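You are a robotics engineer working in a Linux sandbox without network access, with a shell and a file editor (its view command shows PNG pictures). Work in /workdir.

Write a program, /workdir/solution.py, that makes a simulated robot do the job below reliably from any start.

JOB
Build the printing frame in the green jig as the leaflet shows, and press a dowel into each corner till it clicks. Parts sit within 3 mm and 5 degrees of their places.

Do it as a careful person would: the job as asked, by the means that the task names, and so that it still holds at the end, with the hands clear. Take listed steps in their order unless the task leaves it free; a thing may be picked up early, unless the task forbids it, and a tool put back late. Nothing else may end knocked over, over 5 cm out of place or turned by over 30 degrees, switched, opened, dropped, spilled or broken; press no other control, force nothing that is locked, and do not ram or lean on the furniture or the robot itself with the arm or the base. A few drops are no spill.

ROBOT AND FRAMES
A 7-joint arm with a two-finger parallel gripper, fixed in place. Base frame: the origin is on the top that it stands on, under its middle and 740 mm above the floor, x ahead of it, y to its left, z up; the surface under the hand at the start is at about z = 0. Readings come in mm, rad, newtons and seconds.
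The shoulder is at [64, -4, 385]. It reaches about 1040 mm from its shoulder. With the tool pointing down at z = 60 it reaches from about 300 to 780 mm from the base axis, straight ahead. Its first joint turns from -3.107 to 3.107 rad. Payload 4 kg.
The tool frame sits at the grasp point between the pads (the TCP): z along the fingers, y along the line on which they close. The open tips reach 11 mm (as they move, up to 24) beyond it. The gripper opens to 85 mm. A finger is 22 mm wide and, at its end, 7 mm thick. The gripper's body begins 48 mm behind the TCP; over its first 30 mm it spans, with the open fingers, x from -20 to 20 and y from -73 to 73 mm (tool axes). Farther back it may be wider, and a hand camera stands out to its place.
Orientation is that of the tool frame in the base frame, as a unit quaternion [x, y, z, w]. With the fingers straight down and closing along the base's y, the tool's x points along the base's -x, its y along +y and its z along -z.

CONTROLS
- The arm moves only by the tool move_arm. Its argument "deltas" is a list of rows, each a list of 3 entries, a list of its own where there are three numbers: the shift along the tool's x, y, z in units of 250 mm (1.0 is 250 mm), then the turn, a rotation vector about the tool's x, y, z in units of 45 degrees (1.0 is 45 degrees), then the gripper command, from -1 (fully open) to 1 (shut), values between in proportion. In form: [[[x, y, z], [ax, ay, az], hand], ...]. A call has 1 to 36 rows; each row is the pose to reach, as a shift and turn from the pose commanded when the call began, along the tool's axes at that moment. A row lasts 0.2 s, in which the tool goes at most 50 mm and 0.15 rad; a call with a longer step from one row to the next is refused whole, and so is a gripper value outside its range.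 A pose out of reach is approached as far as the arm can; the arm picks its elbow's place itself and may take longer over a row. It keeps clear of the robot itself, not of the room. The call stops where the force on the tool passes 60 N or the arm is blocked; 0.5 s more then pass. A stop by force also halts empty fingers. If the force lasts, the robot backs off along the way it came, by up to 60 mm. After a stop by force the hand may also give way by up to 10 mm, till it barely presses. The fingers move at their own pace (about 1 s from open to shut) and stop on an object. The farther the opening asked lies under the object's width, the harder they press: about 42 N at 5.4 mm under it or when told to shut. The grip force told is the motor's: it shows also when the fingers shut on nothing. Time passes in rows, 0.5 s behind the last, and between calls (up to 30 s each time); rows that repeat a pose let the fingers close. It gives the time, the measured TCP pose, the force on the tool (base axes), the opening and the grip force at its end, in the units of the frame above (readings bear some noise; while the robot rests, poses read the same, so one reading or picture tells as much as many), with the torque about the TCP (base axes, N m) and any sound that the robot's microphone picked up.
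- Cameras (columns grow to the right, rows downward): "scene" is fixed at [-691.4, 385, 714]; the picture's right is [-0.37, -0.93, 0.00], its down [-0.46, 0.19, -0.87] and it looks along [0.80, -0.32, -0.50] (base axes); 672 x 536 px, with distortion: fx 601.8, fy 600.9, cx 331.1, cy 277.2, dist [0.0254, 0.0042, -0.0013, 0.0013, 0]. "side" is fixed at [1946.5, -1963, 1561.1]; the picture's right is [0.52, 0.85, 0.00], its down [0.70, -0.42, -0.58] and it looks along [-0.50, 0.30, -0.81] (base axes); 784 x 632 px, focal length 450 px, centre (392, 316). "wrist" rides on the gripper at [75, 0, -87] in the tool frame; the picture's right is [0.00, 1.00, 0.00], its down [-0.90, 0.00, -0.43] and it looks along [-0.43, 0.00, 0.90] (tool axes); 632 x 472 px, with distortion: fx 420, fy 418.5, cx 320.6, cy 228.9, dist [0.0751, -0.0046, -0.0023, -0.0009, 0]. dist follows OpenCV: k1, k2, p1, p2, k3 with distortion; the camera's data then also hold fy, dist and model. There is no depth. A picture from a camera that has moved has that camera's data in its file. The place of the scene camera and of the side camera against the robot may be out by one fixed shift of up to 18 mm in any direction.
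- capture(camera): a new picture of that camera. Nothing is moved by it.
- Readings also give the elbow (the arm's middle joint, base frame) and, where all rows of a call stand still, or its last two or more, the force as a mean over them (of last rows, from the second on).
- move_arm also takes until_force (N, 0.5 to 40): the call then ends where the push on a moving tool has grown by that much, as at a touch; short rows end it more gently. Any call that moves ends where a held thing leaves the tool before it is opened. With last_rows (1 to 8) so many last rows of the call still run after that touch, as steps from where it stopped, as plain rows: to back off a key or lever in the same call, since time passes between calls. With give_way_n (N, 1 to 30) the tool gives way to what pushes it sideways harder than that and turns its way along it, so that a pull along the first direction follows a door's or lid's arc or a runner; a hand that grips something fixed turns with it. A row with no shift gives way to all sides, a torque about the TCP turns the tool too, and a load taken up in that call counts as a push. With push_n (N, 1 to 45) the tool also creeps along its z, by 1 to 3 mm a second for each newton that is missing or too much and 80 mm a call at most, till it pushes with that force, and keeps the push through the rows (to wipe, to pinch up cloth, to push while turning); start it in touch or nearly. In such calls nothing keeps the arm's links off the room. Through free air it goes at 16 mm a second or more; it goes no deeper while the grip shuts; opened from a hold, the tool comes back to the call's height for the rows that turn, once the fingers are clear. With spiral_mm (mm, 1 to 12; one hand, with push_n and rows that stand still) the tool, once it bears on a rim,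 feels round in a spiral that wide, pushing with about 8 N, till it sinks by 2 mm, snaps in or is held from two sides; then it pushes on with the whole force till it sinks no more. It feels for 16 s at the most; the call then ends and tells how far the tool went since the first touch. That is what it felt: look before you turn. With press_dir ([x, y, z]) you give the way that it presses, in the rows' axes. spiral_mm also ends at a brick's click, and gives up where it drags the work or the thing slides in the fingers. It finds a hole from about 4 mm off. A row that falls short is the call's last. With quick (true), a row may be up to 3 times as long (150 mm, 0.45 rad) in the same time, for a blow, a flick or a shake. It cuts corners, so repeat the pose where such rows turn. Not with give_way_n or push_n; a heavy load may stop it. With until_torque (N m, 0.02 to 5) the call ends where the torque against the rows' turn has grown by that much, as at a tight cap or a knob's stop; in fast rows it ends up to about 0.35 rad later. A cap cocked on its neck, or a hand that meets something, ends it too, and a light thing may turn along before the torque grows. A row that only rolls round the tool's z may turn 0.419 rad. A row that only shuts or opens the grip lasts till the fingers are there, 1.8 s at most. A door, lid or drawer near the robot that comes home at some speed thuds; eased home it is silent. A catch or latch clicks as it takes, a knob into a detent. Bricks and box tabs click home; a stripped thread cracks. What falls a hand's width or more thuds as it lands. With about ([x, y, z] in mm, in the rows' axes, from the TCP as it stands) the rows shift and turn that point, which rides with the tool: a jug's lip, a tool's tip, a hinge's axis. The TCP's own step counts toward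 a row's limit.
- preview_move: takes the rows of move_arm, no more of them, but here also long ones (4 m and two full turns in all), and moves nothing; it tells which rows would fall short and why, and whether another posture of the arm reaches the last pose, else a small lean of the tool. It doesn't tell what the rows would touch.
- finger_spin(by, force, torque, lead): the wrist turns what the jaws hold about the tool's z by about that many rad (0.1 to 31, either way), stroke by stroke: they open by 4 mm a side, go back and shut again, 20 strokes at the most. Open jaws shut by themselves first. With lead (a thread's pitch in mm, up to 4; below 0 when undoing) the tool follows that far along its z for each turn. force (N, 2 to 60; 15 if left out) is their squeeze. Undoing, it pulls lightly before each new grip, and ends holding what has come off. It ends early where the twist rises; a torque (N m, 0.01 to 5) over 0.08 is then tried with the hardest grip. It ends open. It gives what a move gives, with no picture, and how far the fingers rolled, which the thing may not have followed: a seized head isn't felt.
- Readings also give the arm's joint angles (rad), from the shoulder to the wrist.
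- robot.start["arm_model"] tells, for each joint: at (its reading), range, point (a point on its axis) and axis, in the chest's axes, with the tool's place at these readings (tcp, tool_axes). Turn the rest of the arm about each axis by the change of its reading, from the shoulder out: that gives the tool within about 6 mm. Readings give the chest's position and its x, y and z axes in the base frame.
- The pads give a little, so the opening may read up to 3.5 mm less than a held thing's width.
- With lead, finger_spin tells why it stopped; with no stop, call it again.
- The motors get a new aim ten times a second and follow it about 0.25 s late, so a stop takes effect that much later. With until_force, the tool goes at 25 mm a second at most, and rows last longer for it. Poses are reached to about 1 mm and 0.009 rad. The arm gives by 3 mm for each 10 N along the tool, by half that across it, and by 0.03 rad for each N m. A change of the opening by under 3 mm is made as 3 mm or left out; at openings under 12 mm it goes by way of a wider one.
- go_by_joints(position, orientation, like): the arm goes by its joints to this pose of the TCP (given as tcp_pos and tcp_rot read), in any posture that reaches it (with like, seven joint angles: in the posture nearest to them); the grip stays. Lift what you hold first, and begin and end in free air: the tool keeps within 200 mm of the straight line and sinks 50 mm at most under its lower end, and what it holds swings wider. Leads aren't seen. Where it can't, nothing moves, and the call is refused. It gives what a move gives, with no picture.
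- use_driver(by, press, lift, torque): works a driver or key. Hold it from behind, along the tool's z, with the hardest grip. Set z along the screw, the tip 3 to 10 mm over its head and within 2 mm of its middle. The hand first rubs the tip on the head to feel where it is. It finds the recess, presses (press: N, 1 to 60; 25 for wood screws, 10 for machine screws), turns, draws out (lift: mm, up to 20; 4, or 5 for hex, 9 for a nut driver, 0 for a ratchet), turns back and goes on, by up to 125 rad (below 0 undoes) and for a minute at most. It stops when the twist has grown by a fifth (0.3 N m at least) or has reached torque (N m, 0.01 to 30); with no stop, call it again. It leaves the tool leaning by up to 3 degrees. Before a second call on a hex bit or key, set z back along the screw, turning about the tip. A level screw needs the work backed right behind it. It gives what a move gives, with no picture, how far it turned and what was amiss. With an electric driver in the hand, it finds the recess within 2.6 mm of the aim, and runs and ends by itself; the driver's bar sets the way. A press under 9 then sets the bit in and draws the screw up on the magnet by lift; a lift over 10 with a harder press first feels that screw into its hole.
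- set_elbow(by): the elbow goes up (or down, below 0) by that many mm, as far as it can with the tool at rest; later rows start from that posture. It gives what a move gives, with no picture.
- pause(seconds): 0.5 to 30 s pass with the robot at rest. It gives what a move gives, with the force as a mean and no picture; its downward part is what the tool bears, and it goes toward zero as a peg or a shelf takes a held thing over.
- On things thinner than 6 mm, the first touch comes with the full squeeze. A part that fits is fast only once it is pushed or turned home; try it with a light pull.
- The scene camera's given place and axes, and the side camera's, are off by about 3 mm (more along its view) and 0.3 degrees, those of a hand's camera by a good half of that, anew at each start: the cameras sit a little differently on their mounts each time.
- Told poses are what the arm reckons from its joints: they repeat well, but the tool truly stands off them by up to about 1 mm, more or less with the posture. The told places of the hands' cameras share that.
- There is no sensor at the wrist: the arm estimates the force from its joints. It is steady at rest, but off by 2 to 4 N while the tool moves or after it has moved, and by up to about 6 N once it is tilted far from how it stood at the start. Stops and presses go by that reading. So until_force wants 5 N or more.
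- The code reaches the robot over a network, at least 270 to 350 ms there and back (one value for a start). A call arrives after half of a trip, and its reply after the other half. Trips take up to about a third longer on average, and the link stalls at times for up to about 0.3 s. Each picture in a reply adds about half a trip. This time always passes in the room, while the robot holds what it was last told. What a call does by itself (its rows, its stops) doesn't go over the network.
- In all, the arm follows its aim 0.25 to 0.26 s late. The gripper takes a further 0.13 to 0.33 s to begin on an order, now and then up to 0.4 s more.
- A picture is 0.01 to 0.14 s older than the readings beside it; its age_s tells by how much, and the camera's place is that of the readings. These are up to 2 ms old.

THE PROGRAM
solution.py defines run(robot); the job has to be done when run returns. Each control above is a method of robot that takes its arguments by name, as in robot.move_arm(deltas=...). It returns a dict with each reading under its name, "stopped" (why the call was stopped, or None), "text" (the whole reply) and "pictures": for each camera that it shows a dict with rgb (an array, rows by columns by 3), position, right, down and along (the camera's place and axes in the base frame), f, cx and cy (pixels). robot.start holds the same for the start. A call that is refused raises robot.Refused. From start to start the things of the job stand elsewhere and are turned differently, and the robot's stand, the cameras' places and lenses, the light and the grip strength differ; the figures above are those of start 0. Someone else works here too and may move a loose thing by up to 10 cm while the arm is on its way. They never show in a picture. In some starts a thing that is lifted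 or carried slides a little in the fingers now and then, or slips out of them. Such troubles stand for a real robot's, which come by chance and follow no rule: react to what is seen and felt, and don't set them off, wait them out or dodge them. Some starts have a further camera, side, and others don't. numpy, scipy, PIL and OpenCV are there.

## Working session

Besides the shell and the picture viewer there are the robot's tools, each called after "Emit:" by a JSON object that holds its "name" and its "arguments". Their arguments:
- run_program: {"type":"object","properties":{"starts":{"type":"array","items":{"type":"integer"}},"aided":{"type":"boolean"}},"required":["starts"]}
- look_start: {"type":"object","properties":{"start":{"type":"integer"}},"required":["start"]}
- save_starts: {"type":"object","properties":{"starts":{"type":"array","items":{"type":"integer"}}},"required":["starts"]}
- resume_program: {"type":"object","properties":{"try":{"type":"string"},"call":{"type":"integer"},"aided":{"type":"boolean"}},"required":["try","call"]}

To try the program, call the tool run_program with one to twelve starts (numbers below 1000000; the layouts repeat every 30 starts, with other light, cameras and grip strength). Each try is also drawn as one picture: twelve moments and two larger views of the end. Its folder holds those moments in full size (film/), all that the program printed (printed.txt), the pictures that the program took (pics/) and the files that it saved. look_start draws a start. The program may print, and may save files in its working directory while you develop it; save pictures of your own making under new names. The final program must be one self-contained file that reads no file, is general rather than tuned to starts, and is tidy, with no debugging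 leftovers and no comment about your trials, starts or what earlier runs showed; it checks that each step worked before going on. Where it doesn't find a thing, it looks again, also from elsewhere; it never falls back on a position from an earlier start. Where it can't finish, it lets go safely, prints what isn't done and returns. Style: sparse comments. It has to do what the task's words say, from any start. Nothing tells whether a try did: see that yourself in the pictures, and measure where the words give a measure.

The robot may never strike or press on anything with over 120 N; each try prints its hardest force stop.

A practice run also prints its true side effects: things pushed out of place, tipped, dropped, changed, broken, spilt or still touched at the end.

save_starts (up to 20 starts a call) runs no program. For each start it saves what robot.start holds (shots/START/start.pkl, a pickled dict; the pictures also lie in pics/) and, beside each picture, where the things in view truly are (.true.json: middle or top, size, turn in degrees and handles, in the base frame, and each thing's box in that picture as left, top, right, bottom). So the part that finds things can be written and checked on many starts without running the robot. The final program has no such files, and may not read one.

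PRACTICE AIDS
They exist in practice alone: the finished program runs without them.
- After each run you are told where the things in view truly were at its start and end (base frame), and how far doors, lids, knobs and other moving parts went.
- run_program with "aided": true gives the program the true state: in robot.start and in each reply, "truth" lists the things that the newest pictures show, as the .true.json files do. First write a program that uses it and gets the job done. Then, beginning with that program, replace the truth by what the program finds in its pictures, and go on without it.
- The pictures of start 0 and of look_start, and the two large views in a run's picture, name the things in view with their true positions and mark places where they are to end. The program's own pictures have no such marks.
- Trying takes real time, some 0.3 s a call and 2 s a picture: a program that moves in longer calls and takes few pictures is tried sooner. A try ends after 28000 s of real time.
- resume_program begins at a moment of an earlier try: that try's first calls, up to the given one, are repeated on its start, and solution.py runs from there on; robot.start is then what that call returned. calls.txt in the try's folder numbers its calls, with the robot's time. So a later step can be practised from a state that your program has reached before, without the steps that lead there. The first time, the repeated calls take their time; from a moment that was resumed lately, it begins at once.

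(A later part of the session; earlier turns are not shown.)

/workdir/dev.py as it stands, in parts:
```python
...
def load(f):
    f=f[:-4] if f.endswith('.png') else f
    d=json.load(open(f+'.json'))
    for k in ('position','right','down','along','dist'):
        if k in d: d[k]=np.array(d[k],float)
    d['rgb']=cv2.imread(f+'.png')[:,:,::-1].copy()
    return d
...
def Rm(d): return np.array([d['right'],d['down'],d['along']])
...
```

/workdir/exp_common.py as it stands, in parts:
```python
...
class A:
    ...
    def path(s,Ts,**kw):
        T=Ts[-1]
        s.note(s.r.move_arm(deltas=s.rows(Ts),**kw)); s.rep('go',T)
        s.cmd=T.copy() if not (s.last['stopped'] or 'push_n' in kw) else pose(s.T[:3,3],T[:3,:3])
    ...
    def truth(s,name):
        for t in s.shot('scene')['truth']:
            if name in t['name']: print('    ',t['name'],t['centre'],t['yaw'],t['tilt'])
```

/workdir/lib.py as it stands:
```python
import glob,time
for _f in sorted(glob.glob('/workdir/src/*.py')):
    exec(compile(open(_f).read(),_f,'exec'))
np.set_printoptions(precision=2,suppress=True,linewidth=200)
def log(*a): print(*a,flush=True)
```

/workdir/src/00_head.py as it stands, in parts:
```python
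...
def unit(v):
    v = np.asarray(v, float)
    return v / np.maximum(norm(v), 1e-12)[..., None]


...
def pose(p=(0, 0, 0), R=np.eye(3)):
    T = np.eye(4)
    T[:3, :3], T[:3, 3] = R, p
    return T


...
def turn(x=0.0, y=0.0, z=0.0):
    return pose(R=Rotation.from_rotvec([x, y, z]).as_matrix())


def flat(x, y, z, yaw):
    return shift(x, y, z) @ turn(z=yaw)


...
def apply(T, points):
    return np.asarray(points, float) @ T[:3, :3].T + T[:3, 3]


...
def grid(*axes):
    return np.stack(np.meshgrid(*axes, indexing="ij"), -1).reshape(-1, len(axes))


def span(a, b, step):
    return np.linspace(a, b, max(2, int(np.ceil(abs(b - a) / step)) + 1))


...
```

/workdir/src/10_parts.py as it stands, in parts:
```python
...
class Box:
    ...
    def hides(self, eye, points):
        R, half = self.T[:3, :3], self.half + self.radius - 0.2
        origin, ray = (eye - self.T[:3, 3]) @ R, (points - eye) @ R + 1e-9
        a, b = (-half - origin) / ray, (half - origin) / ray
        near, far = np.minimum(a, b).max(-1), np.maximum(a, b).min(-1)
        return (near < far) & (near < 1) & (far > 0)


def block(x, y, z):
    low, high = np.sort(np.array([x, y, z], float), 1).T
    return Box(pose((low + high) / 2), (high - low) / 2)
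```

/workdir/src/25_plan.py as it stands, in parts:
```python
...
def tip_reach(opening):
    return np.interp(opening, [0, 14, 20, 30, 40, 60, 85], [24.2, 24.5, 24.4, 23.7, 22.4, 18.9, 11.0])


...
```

Emit:
{"name": "run_program", "arguments": {"starts": [0,1,2,3,4,5,6,7,8,9], "aided": true}}

```text
start 0: the program ran to its end; ended at 40 s after 19 calls; force stops 0; side effects: none; picture: runs/009_start0/film.png
truly, at the start (base frame, mm): frame jig middle [258.0, 201.0, 16.0], turned -88.0 degrees; long frame bar middle [-39.0, 315.0, 18.0], turned 91.0 degrees; short frame bar middle [596.0, 247.0, 18.0], turned 95.0 degrees; long frame bar middle [27.0, 316.0, 18.0], turned 91.0 degrees; short frame bar middle [658.0, 253.0, 18.0], turned 95.0 degrees; beech dowel middle [513.0, 187.0, 11.0], turned 178.0 degrees; beech dowel middle [540.0, 345.0, 11.0], turned 34.0 degrees; beech dowel middle [559.0, 133.0, 11.0], turned 63.0 degrees; beech dowel middle [557.0, 174.0, 11.0], turned 1.0 degrees; frame leaflet middle [331.0, 508.0, 133.0], turned -2.0 degrees; dowel board middle [595.0, 247.0, 9.0], turned 5.0 degrees
truly, at the end (base frame, mm): frame jig middle [258.0, 201.0, 16.0], turned -88.0 degrees; long frame bar middle [-39.0, 315.0, 18.0], turned 91.0 degrees; short frame bar middle [596.0, 247.0, 18.0], turned 95.0 degrees; long frame bar middle [27.0, 316.0, 18.0], turned 91.0 degrees; short frame bar middle [658.0, 253.0, 18.0], turned 95.0 degrees; beech dowel middle [513.0, 187.0, 11.0], turned 178.0 degrees; beech dowel middle [540.0, 345.0, 11.0], turned 34.0 degrees; beech dowel middle [559.0, 133.0, 11.0], turned 63.0 degrees; beech dowel middle [557.0, 174.0, 11.0], turned 1.0 degrees; dowel board middle [595.0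, 247.0, 9.0], turned 5.0 degrees; frame leaflet middle [331.0, 508.0, 133.0], turned -2.0 degrees
SHOT s0 [ 380.2 -282.6  505.7] [-1.    0.1   0.08  1.56 -0.51  1.35  1.35]
SHOT s1 [463.5  35.4 505.6] [ 0.07 -0.14 -0.01  1.8  -0.01  0.97  0.01]
SHOT s2 [345.6 286.2 505.8] [ 0.76 -0.14 -0.02  1.8  -0.01  0.98  0.01]
SHOT s3 [ 85.3 289.3 477.5] [ 1.14 -0.59 -0.1   2.25 -0.32  0.77  0.38]
SHOT s4 [-63.3 346.8 477.7] [ 0.41  0.25 -1.11  1.76 -0.54  1.31  1.72]
SHOT d0 [542.8 108.7 320.3] [-0.08  0.52 -0.04  1.56 -0.47  1.13  1.83]
SHOT d1 [541.8 249.4 320.1] [ 0.21  0.55 -0.04  1.51 -0.48  1.03  1.57]

start 1: the program ran to its end; ended at 43 s after 19 calls; force stops 0; side effects: none; picture: runs/009_start1/film.png
truly, at the start (base frame, mm): frame jig middle [429.0, -73.0, 16.0], turned 60.0 degrees; long frame bar middle [224.0, 254.0, 18.0], turned 46.0 degrees; short frame bar middle [687.0, -239.0, 18.0], turned 30.0 degrees; long frame bar middle [329.0, 276.0, 18.0], turned -139.0 degrees; short frame bar middle [702.0, -298.0, 18.0], turned -149.0 degrees; beech dowel middle [668.0, -211.0, 11.0], turned -110.0 degrees; beech dowel middle [707.0, -182.0, 11.0], turned -79.0 degrees; beech dowel middle [565.0, -236.0, 11.0], turned -123.0 degrees; beech dowel middle [719.0, -145.0, 23.0], turned 30.0 degrees; frame leaflet middle [661.0, 168.0, 133.0], turned -44.0 degrees
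truly, at the end (base frame, mm): frame jig middle [429.0, -73.0, 16.0], turned 60.0 degrees; long frame bar middle [224.0, 254.0, 18.0], turned 46.0 degrees; short frame bar middle [687.0, -239.0, 18.0], turned 30.0 degrees; long frame bar middle [329.0, 276.0, 18.0], turned -139.0 degrees; short frame bar middle [702.0, -298.0, 18.0], turned -149.0 degrees; beech dowel middle [668.0, -211.0, 11.0], turned -110.0 degrees; beech dowel middle [707.0, -182.0, 11.0], turned -79.0 degrees; beech dowel middle [565.0, -236.0, 11.0], turned -123.0 degrees; beech dowel middle [719.0, -145.0, 23.0], turned 30.0 degrees; dowel board middle [686.0, -238.0, 9.0], turned -60.0 degrees; frame leaflet middle [661.0, 168.0, 133.0], turned -44.0 degrees
SHOT s0 [ 381.  -282.   506.1] [-1.12  0.1  -0.06  1.56 -0.5   1.34  1.34]
SHOT s1 [462.7  35.4 506. ] [ 0.06 -0.14 -0.02  1.8  -0.    0.98  0.  ]
SHOT s2 [345.6 286.  505.8] [ 0.76 -0.14 -0.02  1.8  -0.    0.98  0.01]
SHOT s3 [ 85.  289.2 477.7] [ 1.16 -0.59 -0.11  2.25 -0.29  0.76  0.35]
SHOT s4 [-63.5 347.3 477.7] [ 0.39  0.25 -1.13  1.76 -0.54  1.3   1.71]
SHOT d0 [ 638.3 -248.8  323.2] [-0.37  0.54  0.02  1.5   0.09  0.66 -0.2 ]
SHOT d1 [ 638.5 -108.3  323.2] [-0.09  0.48  0.01  1.61  0.28  0.67 -0.62]

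start 2: the program ran to its end; ended at 40 s after 19 calls; force stops 0; side effects: none; picture: runs/009_start2/film.png
truly, at the start (base frame, mm): frame jig middle [435.0, -25.0, 16.0], turned -45.0 degrees; long frame bar middle [234.0, 237.0, 18.0], turned 50.0 degrees; short frame bar middle [676.0, -196.0, 18.0], turned 42.0 degrees; long frame bar middle [285.0, 195.0, 18.0], turned 50.0 degrees; short frame bar middle [708.0, -251.0, 18.0], turned 50.0 degrees; long bar board middle [260.0, 216.0, 3.0], turned -40.0 degrees; frame leaflet middle [655.0, 148.0, 133.0], turned -41.0 degrees
truly, at the end (base frame, mm): frame jig middle [435.0, -25.0, 16.0], turned -45.0 degrees; long frame bar middle [234.0, 237.0, 18.0], turned 50.0 degrees; short frame bar middle [676.0, -196.0, 18.0], turned 42.0 degrees; long frame bar middle [285.0, 195.0, 18.0], turned 50.0 degrees; short frame bar middle [708.0, -251.0, 18.0], turned 50.0 degrees; beech dowel middle [580.0, -168.0, 11.0], turned -35.0 degrees; beech dowel middle [612.0, -303.0, 11.0], turned 18.0 degrees; beech dowel middle [797.0, -216.0, 5.0], turned -3.0 degrees; beech dowel middle [534.0, -192.0, 5.0], turned 139.0 degrees; dowel board middle [659.0, -211.0, 9.0], turned -40.0 degrees; frame leaflet middle [655.0, 148.0, 133.0], turned -41.0 degrees
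SHOT s0 [ 380.2 -282.1  506. ] [-0.99  0.1   0.1   1.57 -0.51  1.35  1.35]
SHOT s1 [462.7  35.6 505.6] [ 0.07 -0.15 -0.01  1.8  -0.    0.97  0.01]
SHOT s2 [345.6 285.8 505.5] [ 0.77 -0.15 -0.01  1.8  -0.    0.97  0.01]
SHOT s3 [ 85.1 289.2 477.1] [ 1.14 -0.6  -0.11  2.25 -0.31  0.76  0.38]
SHOT s4 [-63.2 346.9 477.9] [ 0.39  0.26 -1.14  1.76 -0.54  1.3   1.71]
SHOT d0 [ 601.  -288.9  317.6] [-0.59  0.55  0.04  1.5  -0.4   0.76  0.87]
SHOT d1 [ 600.7 -150.3  317.6] [-0.35  0.42  0.    1.73 -0.27  0.59  0.55]

start 3: the program ran to its end; ended at 37 s after 17 calls; force stops 0; side effects: none; picture: runs/009_start3/film.png
truly, at the start (base frame, mm): frame jig middle [351.0, 223.0, 16.0], turned 77.0 degrees; long frame bar middle [6.0, 330.0, 18.0], turned 81.0 degrees; short frame bar middle [622.0, 280.0, 18.0], turned 86.0 degrees; long frame bar middle [71.0, 320.0, 18.0], turned 81.0 degrees; short frame bar middle [670.0, 174.0, 18.0], turned 94.0 degrees
truly, at the end (base frame, mm): frame jig middle [351.0, 223.0, 16.0], turned 77.0 degrees; long frame bar middle [6.0, 330.0, 18.0], turned 81.0 degrees; short frame bar middle [622.0, 280.0, 18.0], turned 86.0 degrees; long frame bar middle [71.0, 320.0, 18.0], turned 81.0 degrees; short frame bar middle [670.0, 174.0, 18.0], turned 94.0 degrees; beech dowel middle [577.0, 274.0, 11.0], turned -8.0 degrees; beech dowel middle [525.0, 375.0, 5.0], turned -179.0 degrees; beech dowel middle [658.0, 298.0, 11.0], turned -112.0 degrees; beech dowel middle [665.0, 368.0, 11.0], turned -90.0 degrees; dowel board middle [621.0, 280.0, 9.0], turned -4.0 degrees; frame leaflet middle [436.0, 572.0, 133.0], turned -4.0 degrees
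SHOT s0 [ 434.2 -205.   505.8] [-0.15  0.1   0.01  1.56  0.5   1.33 -1.33]
SHOT s1 [462.6  35.3 505.5] [ 0.09 -0.15  0.01  1.8  -0.    0.97  0.01]
SHOT s2 [345.7 286.2 506. ] [ 0.78 -0.15 -0.    1.8  -0.    0.97  0.01]
SHOT s3 [ 84.7 288.9 477. ] [ 1.13 -0.6  -0.12  2.25 -0.31  0.76  0.38]
SHOT s4 [-63.  346.7 478. ] [ 0.39  0.25 -1.12  1.76 -0.54  1.31  1.72]
SHOT d0 [606.4 227.4 317.9] [ 0.15  0.68 -0.04  1.27 -0.46  1.15  1.57]
NO WAY 0

start 4: the program ran to its end; ended at 40 s after 19 calls; force stops 0; side effects: none; picture: runs/009_start4/film.png
truly, at the start (base frame, mm): frame jig middle [325.0, 290.0, 16.0], turned 0.0 degrees; long frame bar middle [-7.0, 337.0, 18.0], turned 82.0 degrees; short frame bar middle [651.0, 216.0, 18.0], turned 107.0 degrees; long frame bar middle [59.0, 328.0, 18.0], turned 82.0 degrees; short frame bar middle [699.0, 341.0, 18.0], turned -97.0 degrees; beech dowel middle [705.0, 216.0, 11.0], turned 51.0 degrees; beech dowel middle [510.0, 190.0, 5.0], turned 10.0 degrees; beech dowel middle [571.0, 326.0, 5.0], turned 110.0 degrees; beech dowel middle [613.0, 221.0, 11.0], turned 105.0 degrees; dowel board middle [650.0, 216.0, 9.0], turned 17.0 degrees; frame leaflet middle [365.0, 541.0, 133.0], turned -2.0 degrees
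truly, at the end (base frame, mm): frame jig middle [325.0, 290.0, 16.0], turned 0.0 degrees; long frame bar middle [-7.0, 337.0, 18.0], turned 82.0 degrees; short frame bar middle [651.0, 216.0, 18.0], turned 107.0 degrees; long frame bar middle [59.0, 328.0, 18.0], turned 82.0 degrees; short frame bar middle [699.0, 341.0, 18.0], turned -97.0 degrees; beech dowel middle [705.0, 216.0, 11.0], turned 51.0 degrees; beech dowel middle [510.0, 190.0, 5.0], turned 10.0 degrees; beech dowel middle [571.0, 326.0, 5.0], turned 110.0 degrees; beech dowel middle [613.0, 221.0, 11.0], turned 105.0 degrees; dowel board middle [650.0, 216.0, 9.0], turned 17.0 degrees; frame leaflet middle [365.0, 541.0, 133.0], turned -2.0 degrees
SHOT s0 [ 380.3 -281.8  506. ] [-1.03  0.1   0.04  1.57 -0.51  1.34  1.34]
SHOT s1 [462.2  35.6 505.9] [ 0.07 -0.14 -0.01  1.8  -0.    0.98  0.  ]
SHOT s2 [346.  286.2 505.7] [ 0.78 -0.15 -0.    1.8  -0.    0.97  0.  ]
SHOT s3 [ 84.7 289.2 476.9] [ 1.14 -0.59 -0.11  2.25 -0.31  0.77  0.37]
SHOT s4 [-63.2 347.4 477.9] [ 0.4   0.26 -1.12  1.76 -0.54  1.31  1.71]
SHOT d0 [599.8 137.6 317.2] [-0.01  0.64 -0.02  1.34 -0.47  1.2   1.75]
SHOT d1 [600.1 278.3 317. ] [ 0.24  0.69 -0.04  1.26 -0.45  1.11  1.48]

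start 5: the program ran to its end; ended at 38 s after 17 calls; force stops 0; side effects: none; picture: runs/009_start5/film.png
truly, at the start (base frame, mm): frame jig middle [506.0, -95.0, 16.0], turned -45.0 degrees; long frame bar middle [308.0, 154.0, 18.0], turned 43.0 degrees; short frame bar middle [713.0, -302.0, 18.0], turned 43.0 degrees; long frame bar middle [353.0, 106.0, 18.0], turned 43.0 degrees; short frame bar middle [755.0, -347.0, 18.0], turned 43.0 degrees; beech dowel middle [721.0, -174.0, 11.0], turned -49.0 degrees; beech dowel middle [771.0, -199.0, 11.0], turned -105.0 degrees; long bar board middle [330.0, 130.0, 3.0], turned -47.0 degrees; frame leaflet middle [747.0, 53.0, 133.0], turned -43.0 degrees
truly, at the end (base frame, mm): frame jig middle [506.0, -95.0, 16.0], turned -45.0 degrees; long frame bar middle [308.0, 154.0, 18.0], turned 43.0 degrees; short frame bar middle [713.0, -302.0, 18.0], turned 43.0 degrees; long frame bar middle [353.0, 106.0, 18.0], turned 43.0 degrees; short frame bar middle [755.0, -347.0, 18.0], turned 43.0 degrees; beech dowel middle [556.0, -344.0, 5.0], turned 11.0 degrees; beech dowel middle [721.0, -174.0, 11.0], turned -49.0 degrees; beech dowel middle [771.0, -199.0, 11.0], turned -105.0 degrees; beech dowel middle [629.0, -259.0, 11.0], turned -44.0 degrees; dowel board middle [713.0, -301.0, 9.0], turned -47.0 degrees; frame leaflet middle [747.0, 53.0, 133.0], turned -43.0 degrees
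SHOT s0 [ 380.2 -282.5  506.1] [-1.06  0.1   0.02  1.56 -0.51  1.34  1.34]
SHOT s1 [462.9  35.4 506. ] [ 0.07 -0.15 -0.01  1.8  -0.    0.97  0.  ]
SHOT s2 [345.7 286.2 505.8] [ 0.78 -0.14 -0.01  1.8  -0.    0.98  0.  ]
SHOT s3 [ 84.9 289.1 477.7] [ 1.14 -0.59 -0.11  2.25 -0.31  0.77  0.38]
SHOT s4 [-63.2 347.4 477.9] [ 0.39  0.26 -1.14  1.76 -0.53  1.3   1.71]
NO WAY 0
SHOT d1 [ 642.8 -188.2  319.4] [-0.5   0.62 -0.01  1.36 -0.46  0.97  1.25]

start 6: the program ran to its end; ended at 44 s after 19 calls; force stops 0; side effects: none; picture: runs/009_start6/film.png
truly, at the start (base frame, mm): frame jig middle [325.0, 290.0, 16.0], turned 0.0 degrees; long frame bar middle [-12.0, 417.0, 18.0], turned -69.0 degrees; short frame bar middle [609.0, 315.0, 18.0], turned 94.0 degrees; long frame bar middle [85.0, 322.0, 18.0], turned 90.0 degrees; short frame bar middle [692.0, 301.0, 18.0], turned 88.0 degrees; beech dowel middle [578.0, 176.0, 5.0], turned -83.0 degrees; beech dowel middle [524.0, 257.0, 8.0], turned 117.0 degrees; beech dowel middle [522.0, 283.0, 5.0], turned -171.0 degrees; long bar board middle [52.0, 322.0, 3.0], turned 0.0 degrees; frame leaflet middle [380.0, 581.0, 133.0], turned -5.0 degrees
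truly, at the end (base frame, mm): frame jig middle [325.0, 290.0, 16.0], turned 0.0 degrees; long frame bar middle [-12.0, 417.0, 18.0], turned -69.0 degrees; short frame bar middle [609.0, 315.0, 18.0], turned 94.0 degrees; long frame bar middle [85.0, 322.0, 18.0], turned 90.0 degrees; short frame bar middle [692.0, 301.0, 18.0], turned 88.0 degrees; beech dowel middle [578.0, 176.0, 5.0], turned -83.0 degrees; beech dowel middle [524.0, 257.0, 8.0], turned 117.0 degrees; beech dowel middle [522.0, 283.0, 5.0], turned -171.0 degrees; beech dowel middle [543.0, 389.0, 11.0], turned -5.0 degrees; dowel board middle [629.0, 303.0, 9.0], turned -2.0 degrees; frame leaflet middle [380.0, 581.0, 133.0], turned -5.0 degrees
SHOT s0 [ 391.1 -231.8  506.3] [ 0.24 -0.22  0.67  1.81  0.26  1.   -0.24]
SHOT s1 [462.5  35.4 505.9] [ 0.1  -0.14  0.02  1.8   0.    0.98 -0.  ]
SHOT s2 [345.1 286.1 506.1] [ 0.76 -0.14 -0.02  1.8  -0.01  0.98  0.01]
SHOT s3 [ 84.6 289.4 477.7] [ 1.13 -0.59 -0.12  2.25 -0.31  0.77  0.37]
SHOT s4 [-63.3 346.8 477.1] [ 0.39  0.25 -1.13  1.76 -0.54  1.3   1.72]
SHOT d0 [541.4 176.7 315.9] [ 0.06  0.52 -0.05  1.56 -0.48  1.06  1.71]
SHOT d1 [542.  315.2 316.8] [ 0.33  0.59 -0.04  1.44 -0.47  1.    1.44]

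start 7: the program ran to its end; ended at 34 s after 16 calls; force stops 0; side effects: none; picture: runs/009_start7/film.png
truly, at the start (base frame, mm): frame jig middle [139.0, 408.0, 16.0], turned -30.0 degrees; long frame bar middle [-165.0, 249.0, 18.0], turned 129.0 degrees; short frame bar middle [279.0, 776.0, 18.0], turned 14.0 degrees; long frame bar middle [-114.0, 291.0, 18.0], turned 129.0 degrees; short frame bar middle [431.0, 623.0, 18.0], turned 131.0 degrees; beech dowel middle [424.0, 546.0, 5.0], turned 150.0 degrees; beech dowel middle [318.0, 487.0, 5.0], turned -141.0 degrees; beech dowel middle [369.0, 503.0, 5.0], turned 132.0 degrees; beech dowel middle [174.0, 665.0, 11.0], turned 46.0 degrees; frame leaflet middle [-94.0, 663.0, 133.0], turned 45.0 degrees; long bar board middle [-139.0, 270.0, 3.0], turned 39.0 degrees
truly, at the end (base frame, mm): frame jig middle [139.0, 408.0, 16.0], turned -30.0 degrees; long frame bar middle [-165.0, 249.0, 18.0], turned 129.0 degrees; short frame bar middle [279.0, 776.0, 18.0], turned 14.0 degrees; long frame bar middle [-114.0, 291.0, 18.0], turned 129.0 degrees; short frame bar middle [431.0, 623.0, 18.0], turned 131.0 degrees; beech dowel middle [424.0, 546.0, 5.0], turned 150.0 degrees; beech dowel middle [318.0, 487.0, 5.0], turned -141.0 degrees; beech dowel middle [369.0, 503.0, 5.0], turned 132.0 degrees; beech dowel middle [174.0, 665.0, 11.0], turned 46.0 degrees; dowel board middle [311.0, 644.0, 9.0], turned 45.0 degrees
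SHOT s0 [ 390.5 -231.4  505.8] [ 0.27 -0.23  0.68  1.82  0.27  1.   -0.26]
SHOT s1 [463.2  35.2 506.1] [ 0.09 -0.15  0.    1.8   0.01  0.97 -0.  ]
SHOT s2 [345.4 285.3 505.4] [ 0.76 -0.15 -0.02  1.8  -0.    0.97  0.01]
SHOT s3 [ 84.7 289.2 477.6] [ 1.13 -0.59 -0.11  2.25 -0.31  0.77  0.38]
SHOT s4 [-63.7 346.7 477.9] [ 0.41  0.25 -1.11  1.76 -0.55  1.31  1.72]
SHOT d0 [336.6 454.  315.2] [ 0.46  0.58 -0.5   1.56 -0.19  0.92  1.33]
NO WAY 0

start 8: the program ran to its end; ended at 36 s after 17 calls; force stops 0; side effects: none; picture: runs/009_start8/film.png
truly, at the start (base frame, mm): frame jig middle [375.0, 240.0, 16.0], turned 0.0 degrees; long frame bar middle [65.0, 313.0, 18.0], turned 91.0 degrees; short frame bar middle [676.0, 235.0, 18.0], turned 90.0 degrees; long frame bar middle [131.0, 314.0, 18.0], turned 91.0 degrees; short frame bar middle [724.0, 199.0, 18.0], turned -91.0 degrees; beech dowel middle [673.0, 111.0, 9.0], turned -61.0 degrees; beech dowel middle [637.0, 126.0, 11.0], turned -39.0 degrees; beech dowel middle [775.0, 329.0, 8.0], turned 52.0 degrees
truly, at the end (base frame, mm): frame jig middle [375.0, 240.0, 16.0], turned 0.0 degrees; long frame bar middle [65.0, 313.0, 18.0], turned 91.0 degrees; short frame bar middle [676.0, 235.0, 18.0], turned 90.0 degrees; long frame bar middle [131.0, 314.0, 18.0], turned 91.0 degrees; short frame bar middle [724.0, 199.0, 18.0], turned -91.0 degrees; beech dowel middle [559.0, 324.0, 5.0], turned -15.0 degrees; beech dowel middle [673.0, 111.0, 9.0], turned -61.0 degrees; beech dowel middle [637.0, 126.0, 11.0], turned -39.0 degrees; beech dowel middle [775.0, 329.0, 8.0], turned 52.0 degrees; dowel board middle [675.0, 235.0, 9.0], turned 0.0 degrees
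SHOT s0 [ 434.7 -204.   506. ] [-0.13  0.1   0.03  1.56  0.5   1.34 -1.33]
SHOT s1 [462.2  35.4 505.8] [ 0.02 -0.14 -0.05  1.8  -0.01  0.98  0.01]
SHOT s2 [345.5 286.7 505.8] [ 0.76 -0.15 -0.02  1.8   0.    0.97 -0.01]
SHOT s3 [ 84.7 289.2 477.4] [ 1.14 -0.59 -0.11  2.25 -0.32  0.77  0.38]
SHOT s4 [-63.  347.  477.7] [ 0.39  0.25 -1.12  1.76 -0.54  1.3   1.71]
SHOT d0 [645.7 127.2 317.6] [ 0.    0.6  -0.03  1.42 -0.45  0.94  1.26]
NO WAY 0

start 9: the program ran to its end; ended at 42 s after 19 calls; force stops 0; side effects: none; picture: runs/009_start9/film.png
truly, at the start (base frame, mm): frame jig middle [435.0, -25.0, 16.0], turned -45.0 degrees; long frame bar middle [222.0, 252.0, 18.0], turned 35.0 degrees; short frame bar middle [645.0, -250.0, 18.0], turned 41.0 degrees; long frame bar middle [260.0, 198.0, 18.0], turned 35.0 degrees; short frame bar middle [686.0, -297.0, 18.0], turned 41.0 degrees; beech dowel middle [601.0, -140.0, 5.0], turned -20.0 degrees; beech dowel middle [554.0, -280.0, 11.0], turned -73.0 degrees; beech dowel middle [505.0, -306.0, 5.0], turned 38.0 degrees; beech dowel middle [642.0, -110.0, 5.0], turned 99.0 degrees; frame leaflet middle [680.0, 128.0, 133.0], turned -41.0 degrees; dowel board middle [644.0, -250.0, 9.0], turned -49.0 degrees; long bar board middle [241.0, 225.0, 3.0], turned -55.0 degrees
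truly, at the end (base frame, mm): frame jig middle [435.0, -25.0, 16.0], turned -45.0 degrees; long frame bar middle [222.0, 252.0, 18.0], turned 35.0 degrees; short frame bar middle [645.0, -250.0, 18.0], turned 41.0 degrees; long frame bar middle [260.0, 198.0, 18.0], turned 35.0 degrees; short frame bar middle [686.0, -297.0, 18.0], turned 41.0 degrees; beech dowel middle [601.0, -140.0, 5.0], turned -20.0 degrees; beech dowel middle [554.0, -280.0, 11.0], turned -73.0 degrees; beech dowel middle [505.0, -306.0, 5.0], turned 38.0 degrees; beech dowel middle [642.0, -110.0, 5.0], turned 99.0 degrees; dowel board middle [644.0, -250.0, 9.0], turned -49.0 degrees; frame leaflet middle [680.0, 128.0, 133.0], turned -41.0 degrees
SHOT s0 [ 379.8 -281.9  505.8] [-1.13  0.1  -0.06  1.56 -0.49  1.33  1.33]
SHOT s1 [462.9  35.5 505.8] [ 0.07 -0.14 -0.01  1.79 -0.    0.98  0.01]
SHOT s2 [345.9 285.9 505.5] [ 0.77 -0.14 -0.01  1.8  -0.    0.98  0.01]
SHOT s3 [ 85.2 288.8 477.1] [ 1.14 -0.59 -0.1   2.25 -0.31  0.77  0.38]
SHOT s4 [-63.2 347.5 477.6] [ 0.39  0.26 -1.13  1.76 -0.54  1.3   1.71]
SHOT d0 [ 550.1 -293.1  316. ] [-0.79  0.6  -0.04  1.42 -0.47  1.04  1.52]
SHOT d1 [ 560.3 -165.1  316. ] [-0.58  0.59 -0.01  1.44 -0.48  1.18  1.82]
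```

```bash
cd /workdir; cat > src/40_view.py <<'EOF'

# ---------------------------------------------------------------- pictures

FINGER_ZONE = [block((-11.5, 11.5), (0, 8), (-39, 0.3)), block((-9, 9), (0, 14.5), (-50, -6)),
               block((-21, 21), (-2, 36), (-62, -37))]


class Camera:
    """What holds for all wrist pictures: the mount's error and the colour of the table."""

    def __init__(self):
        self.error = np.eye(4)
        self.greys = []

    def grey(self):
        return np.median(self.greys, 0) if self.greys else np.zeros(2)


class View:
    """A wrist picture with its camera model."""

    def __init__(self, picture, camera, tool, opening):
        self.camera, self.tool, self.opening = camera, tool, opening
        self.told = pose(picture["position"], Rotation.from_matrix(
            np.array([picture["right"], picture["down"], picture["along"]], float).T).as_matrix())
        self.focal = np.array([picture["f"], picture.get("fy", picture["f"])], float)
        self.centre = np.array([picture["cx"], picture["cy"]], float)
        self.dist = np.array(picture.get("dist", np.zeros(5)), float)
        self.size = np.array(picture["rgb"].shape[1::-1])
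        self.rgb = cv2.GaussianBlur(np.asarray(picture["rgb"], np.float32), (0, 0), 0.7)
        self.free = self.beside_fingers()
        self.loaded = []

    @property
    def T(self):
        return self.told @ self.camera.error

    @property
    def eye(self):
        return self.T[:3, 3]

    def pixels(self, c):
        depth = np.maximum(c[..., 2], 1.0)
        x, y = np.clip(c[..., 0] / depth, -2, 2), np.clip(c[..., 1] / depth, -2, 2)
        k1, k2, p1, p2, k3 = self.dist
        r = np.minimum(x * x + y * y, 2.0)
        gain = 1 + r * (k1 + r * (k2 + r * k3))
        return np.stack([x * gain + 2 * p1 * x * y + p2 * (r + 2 * x * x),
                         y * gain + p1 * (r + 2 * y * y) + 2 * p2 * x * y], -1) * self.focal + self.centre

    def project(self, points):
        return self.pixels(apply(inv(self.T), points))

    def rays(self, uv):
        K = np.array([[self.focal[0], 0, self.centre[0]], [0, self.focal[1], self.centre[1]], [0, 0, 1]])
        xy = cv2.undistortPoints(np.array(uv, float).reshape(-1, 1, 2), K, self.dist).reshape(-1, 2)
        return unit(np.c_[xy, np.ones(len(xy))] @ self.T[:3, :3].T)

    def on_level(self, uv, z):
        rays = self.rays(uv)
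        return self.eye + rays * ((z - self.eye[2]) / np.minimum(rays[:, 2], -0.05))[:, None]

    def beside_fingers(self):
        mask = np.ones(self.size[::-1], np.float32)
        for side in (1, -1):
            for box in FINGER_ZONE:
                corners = apply(box.T, grid(*[(-h, h) for h in box.half]))
                corners = (corners + [0, self.opening / 2, tip_reach(self.opening)]) * [1, side, 1]
                uv = self.project(apply(self.tool, corners))
                cv2.fillConvexPoly(mask, cv2.convexHull(np.round(uv).astype(np.int32)), 0)
        return cv2.erode(mask, np.ones((5, 5), np.uint8))

    def sample(self, image, uv):
        """Values of an image at pixel places of any shape; zero outside."""
        at = uv.reshape(-1, 2).astype(np.float32)
        n = len(at)
        at = np.r_[at, np.zeros((-n % 256 or 256, 2), np.float32)].reshape(-1, 256, 2)
        values = cv2.remap(image, at, None, cv2.INTER_LINEAR)
        return values.reshape(-1, *image.shape[2:])[:n].reshape(uv.shape[:-1] + image.shape[2:])

    def sees(self, points, boxes=()):
        seen = self.sample(self.free, self.project(points)) > 0.99
        for box in list(boxes) + self.loaded:
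            seen &= ~box.hides(self.eye, points)
        return seen

EOF
cat >> dev.py <<'EOF'
import glob,os
def run_views(R,cam,L):
    MOUNT=L['pose']((75,0,-87),np.array([[0,1,0],[-.9027,0,-.4303],[-.4303,0,.9027]]).T)
    V=[]
    for f in sorted(glob.glob(R+'/pics/*wrist.png')):
        d=load(f); C=L['pose'](d['position'],Rm(d).T)
        v=L['View'](d,cam,C@np.linalg.inv(MOUNT),85); v.file=f; V.append(v)
    return V
def truths(R,s):
    th=json.load(open('/workdir/truth.json'))[str(s)]
    if os.path.exists(R+'/truth.json'):
        for t in json.load(open(R+'/truth.json')):
            if not any(t['name']==u['name'] and t['centre']==u['centre'] for u in th): th.append(t)
    return th
EOF
python3 - <<'EOF'
exec(open('lib.py').read()); from dev import *
import collections
for s in range(10):
    R=f'runs/009_start{s}'; V=run_views(R,Camera(),globals()); th=truths(R,s)
    P=collections.defaultdict(list)
    for t in th:
        T=flat(*t['centre'],t['yaw']*DEG); n=t['name']
        if n=='frame jig':
            P['jig']+=list(apply(T,grid(span(-70,70,10),span(-100,100,10),[4]))); P['stop']+=list(apply(T,grid([-90,90],[-67,67],[15])))
            P['table']+=list(apply(T,grid(span(-100,100,10),[-150,150],[-16])))
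        if 'frame bar' in n: P['bar']+=list(apply(T,grid(span(-70,70,10),[-9,0,9],[12])))
        if n=='beech dowel' and t['tilt']==90: P['dowel']+=list(apply(T@turn(z=np.pi/2),grid([-8,-4,0,4,8],[0],[4])))
        if n=='dowel board': P['rack']+=list(apply(T,grid([-68,-52],span(-90,90,10),[9]))); P['board']+=list(apply(T,grid([-32],span(-90,90,10),[-3])))
        if n=='frame leaflet': P['paper']+=list(apply(T@turn(x=LEAFLET_SLOPE),grid(span(-190,190,10),[-150,-20,0,120],[0])))
    out={}
    for n,p in P.items():
        p=np.array(p); C=np.concatenate([v.sample(v.rgb,v.project(p))[v.sees(p,STAND)] for v in V]); L=np.log(C+4)
        out[n]=np.c_[L[:,0]-L[:,1],L[:,1]-L[:,2],L[:,1]]
    g=np.median(out['table'],0); print(s,'table',g,end=' ')
    for n in ('paper','jig','stop','bar','rack','board','dowel'):
        if n in out: print(n,np.median(out[n],0)-g,end=' ')
    print()
EOF
```

```text
0 table [-0.01  0.15  4.68] paper [ 0.03 -0.03  0.33] jig [-0.41  0.3  -0.26] stop [ 0.88  0.13 -0.64] bar [0.2  0.32 0.25] rack [ 0.25  0.3  -0.21] board [ 0.16  0.21 -0.15] dowel [ 0.32  0.29 -0.01] 
1 table [0.01 0.15 5.01] paper [ 0.03 -0.03  0.24] jig [-0.38  0.26 -0.18] stop [ 0.75  0.09 -0.61] bar [0.19 0.29 0.2 ] rack [ 0.25  0.3  -0.32] board [ 0.17  0.21 -0.26] dowel [ 0.3   0.29 -0.14] 
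2 table [-0.03  0.09  4.78] paper [ 0.03 -0.02  0.32] jig [-0.38  0.27 -0.13] stop [ 0.32  0.21 -0.67] bar [0.2  0.31 0.26] rack [ 0.25  0.28 -0.2 ] board [ 0.17  0.22 -0.16] dowel [ 0.3   0.26 -0.12] 
3 table [0.02 0.12 4.69] paper [ 0.03 -0.03  0.4 ] jig [-0.4   0.29 -0.11] stop [ 0.52  0.16 -0.49] bar [0.19 0.32 0.27] rack [ 0.25  0.31 -0.17] board [ 0.17  0.21 -0.15] dowel [ 0.3   0.28 -0.09] 
4 table [-0.05  0.11  4.55] paper [ 0.04 -0.02  0.5 ] jig [-0.41  0.3  -0.03] stop [ 0.7   0.11 -0.43] bar [0.21 0.32 0.42] rack [ 0.25  0.28 -0.01] board [0.17 0.21 0.07] dowel [0.33 0.31 0.09] 
5 table [0.04 0.14 4.89] paper [ 0.02 -0.03  0.35] jig [-0.38  0.27 -0.15] stop [ 0.69  0.1  -0.53] bar [0.18 0.3  0.14] rack [ 0.19  0.24 -0.19] board [ 0.17  0.2  -0.38] dowel [ 0.31  0.32 -0.18] 
6 table [0.04 0.13 4.95] paper [ 0.03 -0.04  0.33] jig [-0.4   0.29 -0.22] stop [ 0.78  0.08 -0.61] bar [0.19 0.32 0.23] rack [ 0.25  0.29 -0.21] board [ 0.19  0.3  -0.72] dowel [0.29 0.27 0.03] 
7 table [-0.02  0.09  4.92] paper [ 0.04 -0.02  0.3 ] jig [-0.38  0.27 -0.17] stop [ 0.7   0.08 -0.53] bar [0.21 0.34 0.17] rack [ 0.21  0.26 -0.21] board [ 0.17  0.24 -0.04] dowel [ 0.3   0.27 -0.05] 
8 table [0.04 0.13 4.83] jig [-0.4   0.28 -0.18] stop [ 0.75  0.07 -0.53] bar [0.2  0.33 0.21] rack [ 0.25  0.31 -0.17] board [ 0.17  0.22 -0.14] dowel [ 0.3   0.29 -0.05] 
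9 table [0.05 0.17 4.67] paper [ 0.03 -0.03  0.36] jig [-0.4   0.29 -0.17] stop [ 0.75  0.09 -0.58] bar [0.18 0.3  0.3 ] rack [ 0.25  0.31 -0.24] board [ 0.16  0.21 -0.15] dowel [0.31 0.27 0.02] 
```

```bash
cd /workdir; ls; ls src runs; cat src/00_head.py src/10_parts.py src/20_kin.py
```

```text
dev.py
exp_common.py
lib.py
mont.py
pics
runs
shots
solution.py
src
start0
truth.json
v
runs:
003_start9
004_start0
005_start16
006_start28
007_start16
008_start1
008_start7
009_start0
009_start1
009_start2
009_start3
009_start4
009_start5
009_start6
009_start7
009_start8
009_start9

src:
00_head.py
10_parts.py
20_kin.py
25_plan.py
30_arm.py
40_view.py
"""Builds the printing frame in the jig: two long bars, two short bars, four dowels.

Lengths are in mm and angles in rad. A pose is a 4 x 4 matrix in the base frame.
"""
import cv2
import numpy as np
from scipy import ndimage
from scipy.spatial.transform import Rotation

UP = np.array([0.0, 0.0, 1.0])
DEG = np.pi / 180


class Trouble(Exception):
    """A step did not work out."""


# ---------------------------------------------------------------- geometry

def norm(v):
    return np.linalg.norm(v, axis=-1)


def unit(v):
    v = np.asarray(v, float)
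    return v / np.maximum(norm(v), 1e-12)[..., None]


def wrap(a, period=2 * np.pi):
    return (a + period / 2) % period - period / 2


def pose(p=(0, 0, 0), R=np.eye(3)):
    T = np.eye(4)
    T[:3, :3], T[:3, 3] = R, p
    return T


def shift(x=0.0, y=0.0, z=0.0):
    return pose((x, y, z))


def turn(x=0.0, y=0.0, z=0.0):
    return pose(R=Rotation.from_rotvec([x, y, z]).as_matrix())


def flat(x, y, z, yaw):
    return shift(x, y, z) @ turn(z=yaw)


def inv(T):
    return pose(-T[:3, :3].T @ T[:3, 3], T[:3, :3].T)


def apply(T, points):
    return np.asarray(points, float) @ T[:3, :3].T + T[:3, 3]


def rotvec(T):
    return Rotation.from_matrix(T[:3, :3]).as_rotvec()


def heading(T):
    return np.arctan2(T[1, 0], T[0, 0])


def raised(T, dz):
    return shift(z=dz) @ T


def blend(A, B, t):
    R = A[:3, :3] @ Rotation.from_rotvec(t * rotvec(inv(A) @ B)).as_matrix()
    return pose((1 - t) * A[:3, 3] + t * B[:3, 3], R)


def grid(*axes):
    return np.stack(np.meshgrid(*axes, indexing="ij"), -1).reshape(-1, len(axes))


def span(a, b, step):
    return np.linspace(a, b, max(2, int(np.ceil(abs(b - a) / step)) + 1))


def box_distance(points, centre, half):
    d = np.abs(points - centre) - half
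    return norm(np.maximum(d, 0)) + np.minimum(d.max(-1), 0)


DOWNWARD = turn(x=np.pi)

# ---------------------------------------------------------------- parts

DECK, STOP_TOP = 20.0, 31.0
BAR_WIDTH, BAR_HEIGHT, LAP = 28.0, 24.0, 28.0
BAR_LENGTH = {"long": 300.0, "short": 200.0}
HOLE_AT = {"long": 136.0, "short": 86.0}
HOLE_RADIUS = 5.4
FRAME_TOP = DECK + BAR_HEIGHT
DOWEL_LENGTH, DOWEL_RADIUS = 34.0, 5.0
BOARD = 6.0
LEAFLET = (420.0, 328.0)
LEAFLET_SLOPE = np.arctan2(265, 193)


class Box:
    """A box with rounded edges, for collisions and lines of sight."""

    def __init__(self, T, half, radius=0.0):
        self.T, self.half, self.radius = T, np.array(half, float), radius

    def moved(self, T):
        return Box(T @ self.T, self.half, self.radius)

    def distance(self, points):
        return box_distance((points - self.T[:3, 3]) @ self.T[:3, :3], 0, self.half) - self.radius

    def hides(self, eye, points):
        R, half = self.T[:3, :3], self.half + self.radius - 0.2
        origin, ray = (eye - self.T[:3, 3]) @ R, (points - eye) @ R + 1e-9
        a, b = (-half - origin) / ray, (half - origin) / ray
        near, far = np.minimum(a, b).max(-1), np.maximum(a, b).min(-1)
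        return (near < far) & (near < 1) & (far > 0)


def block(x, y, z):
    low, high = np.sort(np.array([x, y, z], float), 1).T
    return Box(pose((low + high) / 2), (high - low) / 2)


# ---------------------------------------------------------------- kinematics

class Kinematics:
    """The arm as a chain of screw axes, taken at its upright zero posture."""

    def __init__(self, start):
        model = start["arm_model"]
        self.low, self.high = np.array(model["range"], float).T
        T = pose(start["chest position"], np.array(start["chest axes"], float).T)
        axes, points = [], []
        for axis, point, at in zip(model["axis"], model["point"], model["at"]):
            axes.append(T[:3, :3] @ unit(axis))
            points.append(apply(T, point))
            T = T @ pose(point) @ turn(*(-at * unit(axis))) @ inv(pose(point))
        self.axes, self.points = np.array(axes), np.array(points)
        tool = Rotation.from_matrix(np.array(model["tool_axes"], float).T).as_matrix()
        self.tool = T @ pose(model["tcp"], tool)
        self.skews = np.array([np.cross(np.eye(3), a) for a in self.axes])
        heights = self.points[:, 2]
        self.shoulder = np.r_[self.points[0, :2], heights[1]]
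        self.upper, self.fore = heights[3] - heights[1], heights[5] - heights[3]
        self.hand = self.tool[2, 3] - heights[5]

    def forward(self, q):
        """Tool poses, joint points and joint axes for rows of joint angles."""
        q = np.atleast_2d(q)
        R, t = np.tile(np.eye(3), (len(q), 1, 1)), np.zeros((len(q), 3))
        points, axes = [], []
        for K, point, axis, a in zip(self.skews, self.points, self.axes, q.T[:, :, None, None]):
            points.append(R @ point + t)
            axes.append(R @ axis)
            R = R @ (np.eye(3) + np.sin(a) * K + (1 - np.cos(a)) * (K @ K))
            t = points[-1] - R @ point
        T = np.tile(np.eye(4), (len(q), 1, 1))
        T[:, :3, :3], T[:, :3, 3] = R, t
        return T @ self.tool, np.stack(points, 1), np.stack(axes, 1)

    def settle(self, q, goal, rounds=6):
        """Least joint change that brings each row of q to the goal; also whether it got there."""
        q = np.array(np.atleast_2d(q), float)
        for k in range(rounds + 1):
            T, points, axes = self.forward(q)
            spin = Rotation.from_matrix(goal[:3, :3] @ T[:, :3, :3].transpose(0, 2, 1)).as_rotvec()
            error = np.c_[goal[:3, 3] - T[:, :3, 3], 300 * spin]
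            if k == rounds or norm(error).max() < 0.05:
                return q, norm(error) < 0.5
            J = np.concatenate([np.cross(axes, T[:, None, :3, 3] - points), 300 * axes], 2)
            gram = J.transpose(0, 2, 1) @ J + 9 * np.eye(6)
            q += np.clip((J @ np.linalg.solve(gram, error[..., None]))[..., 0], -0.3, 0.3)

    def slack(self, q):
        """Room to the nearest joint limit."""
        return np.minimum(q - self.low, self.high - q).min(-1)

    def postures(self, goal, swivels=np.arange(-75, 76, 15) * DEG):
        """Elbow-up postures that reach the goal."""
        line = goal[:3, 3] - self.hand * goal[:3, 2] - self.shoulder
        d = norm(line)
        bend = (d * d - self.upper ** 2 - self.fore ** 2) / (2 * self.upper * self.fore)
        if not np.cos(self.high[3]) < bend < np.cos(0.25):
            return np.zeros((0, 7))
        line /= d
        top = unit(UP - line * line[2])
        out = np.outer(np.cos(swivels), top) + np.outer(np.sin(swivels), np.cross(line, top))
        along = (self.upper ** 2 + d * d - self.fore ** 2) / (2 * d)
        elbow = along * line + np.sqrt(self.upper ** 2 - along ** 2) * out
        q = np.zeros((len(swivels), 7))
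        q[:, 0] = np.arctan2(elbow[:, 1], elbow[:, 0])
        q[:, 1] = np.arccos(elbow[:, 2] / self.upper)
        back = np.cos(q[:, 0] - np.arctan2(line[1], line[0])) < -0.3
        q[back, 0], q[back, 1] = wrap(q[back, 0] + np.pi), -q[back, 1]
        fore = Rotation.from_euler("ZY", q[:, :2]).inv().apply(d * line - elbow)
        q[:, 2], q[:, 3] = -np.arctan2(fore[:, 1], fore[:, 0]), np.arccos(bend)
        arm = Rotation.from_euler("ZY", q[:, :2]) * Rotation.from_euler("ZY", q[:, 2:4] * [-1, 1])
        W = arm.inv().as_matrix() @ goal[:3, :3] @ self.tool[:3, :3].T
        q[:, 4] = -np.arctan2(W[:, 1, 2], W[:, 0, 2])
        q[:, 5] = np.arccos(np.clip(W[:, 2, 2], -1, 1))
        q[:, 6] = -np.arctan2(W[:, 2, 1], -W[:, 2, 0])
        flipped = q * [1, 1, 1, 1, 1, -1, 1] + [0, 0, 0, 0, np.pi, 0, np.pi]
        q, there = self.settle(wrap(np.r_[q, flipped]), goal)
        return q[there & (self.slack(q) > 0.03)]
```

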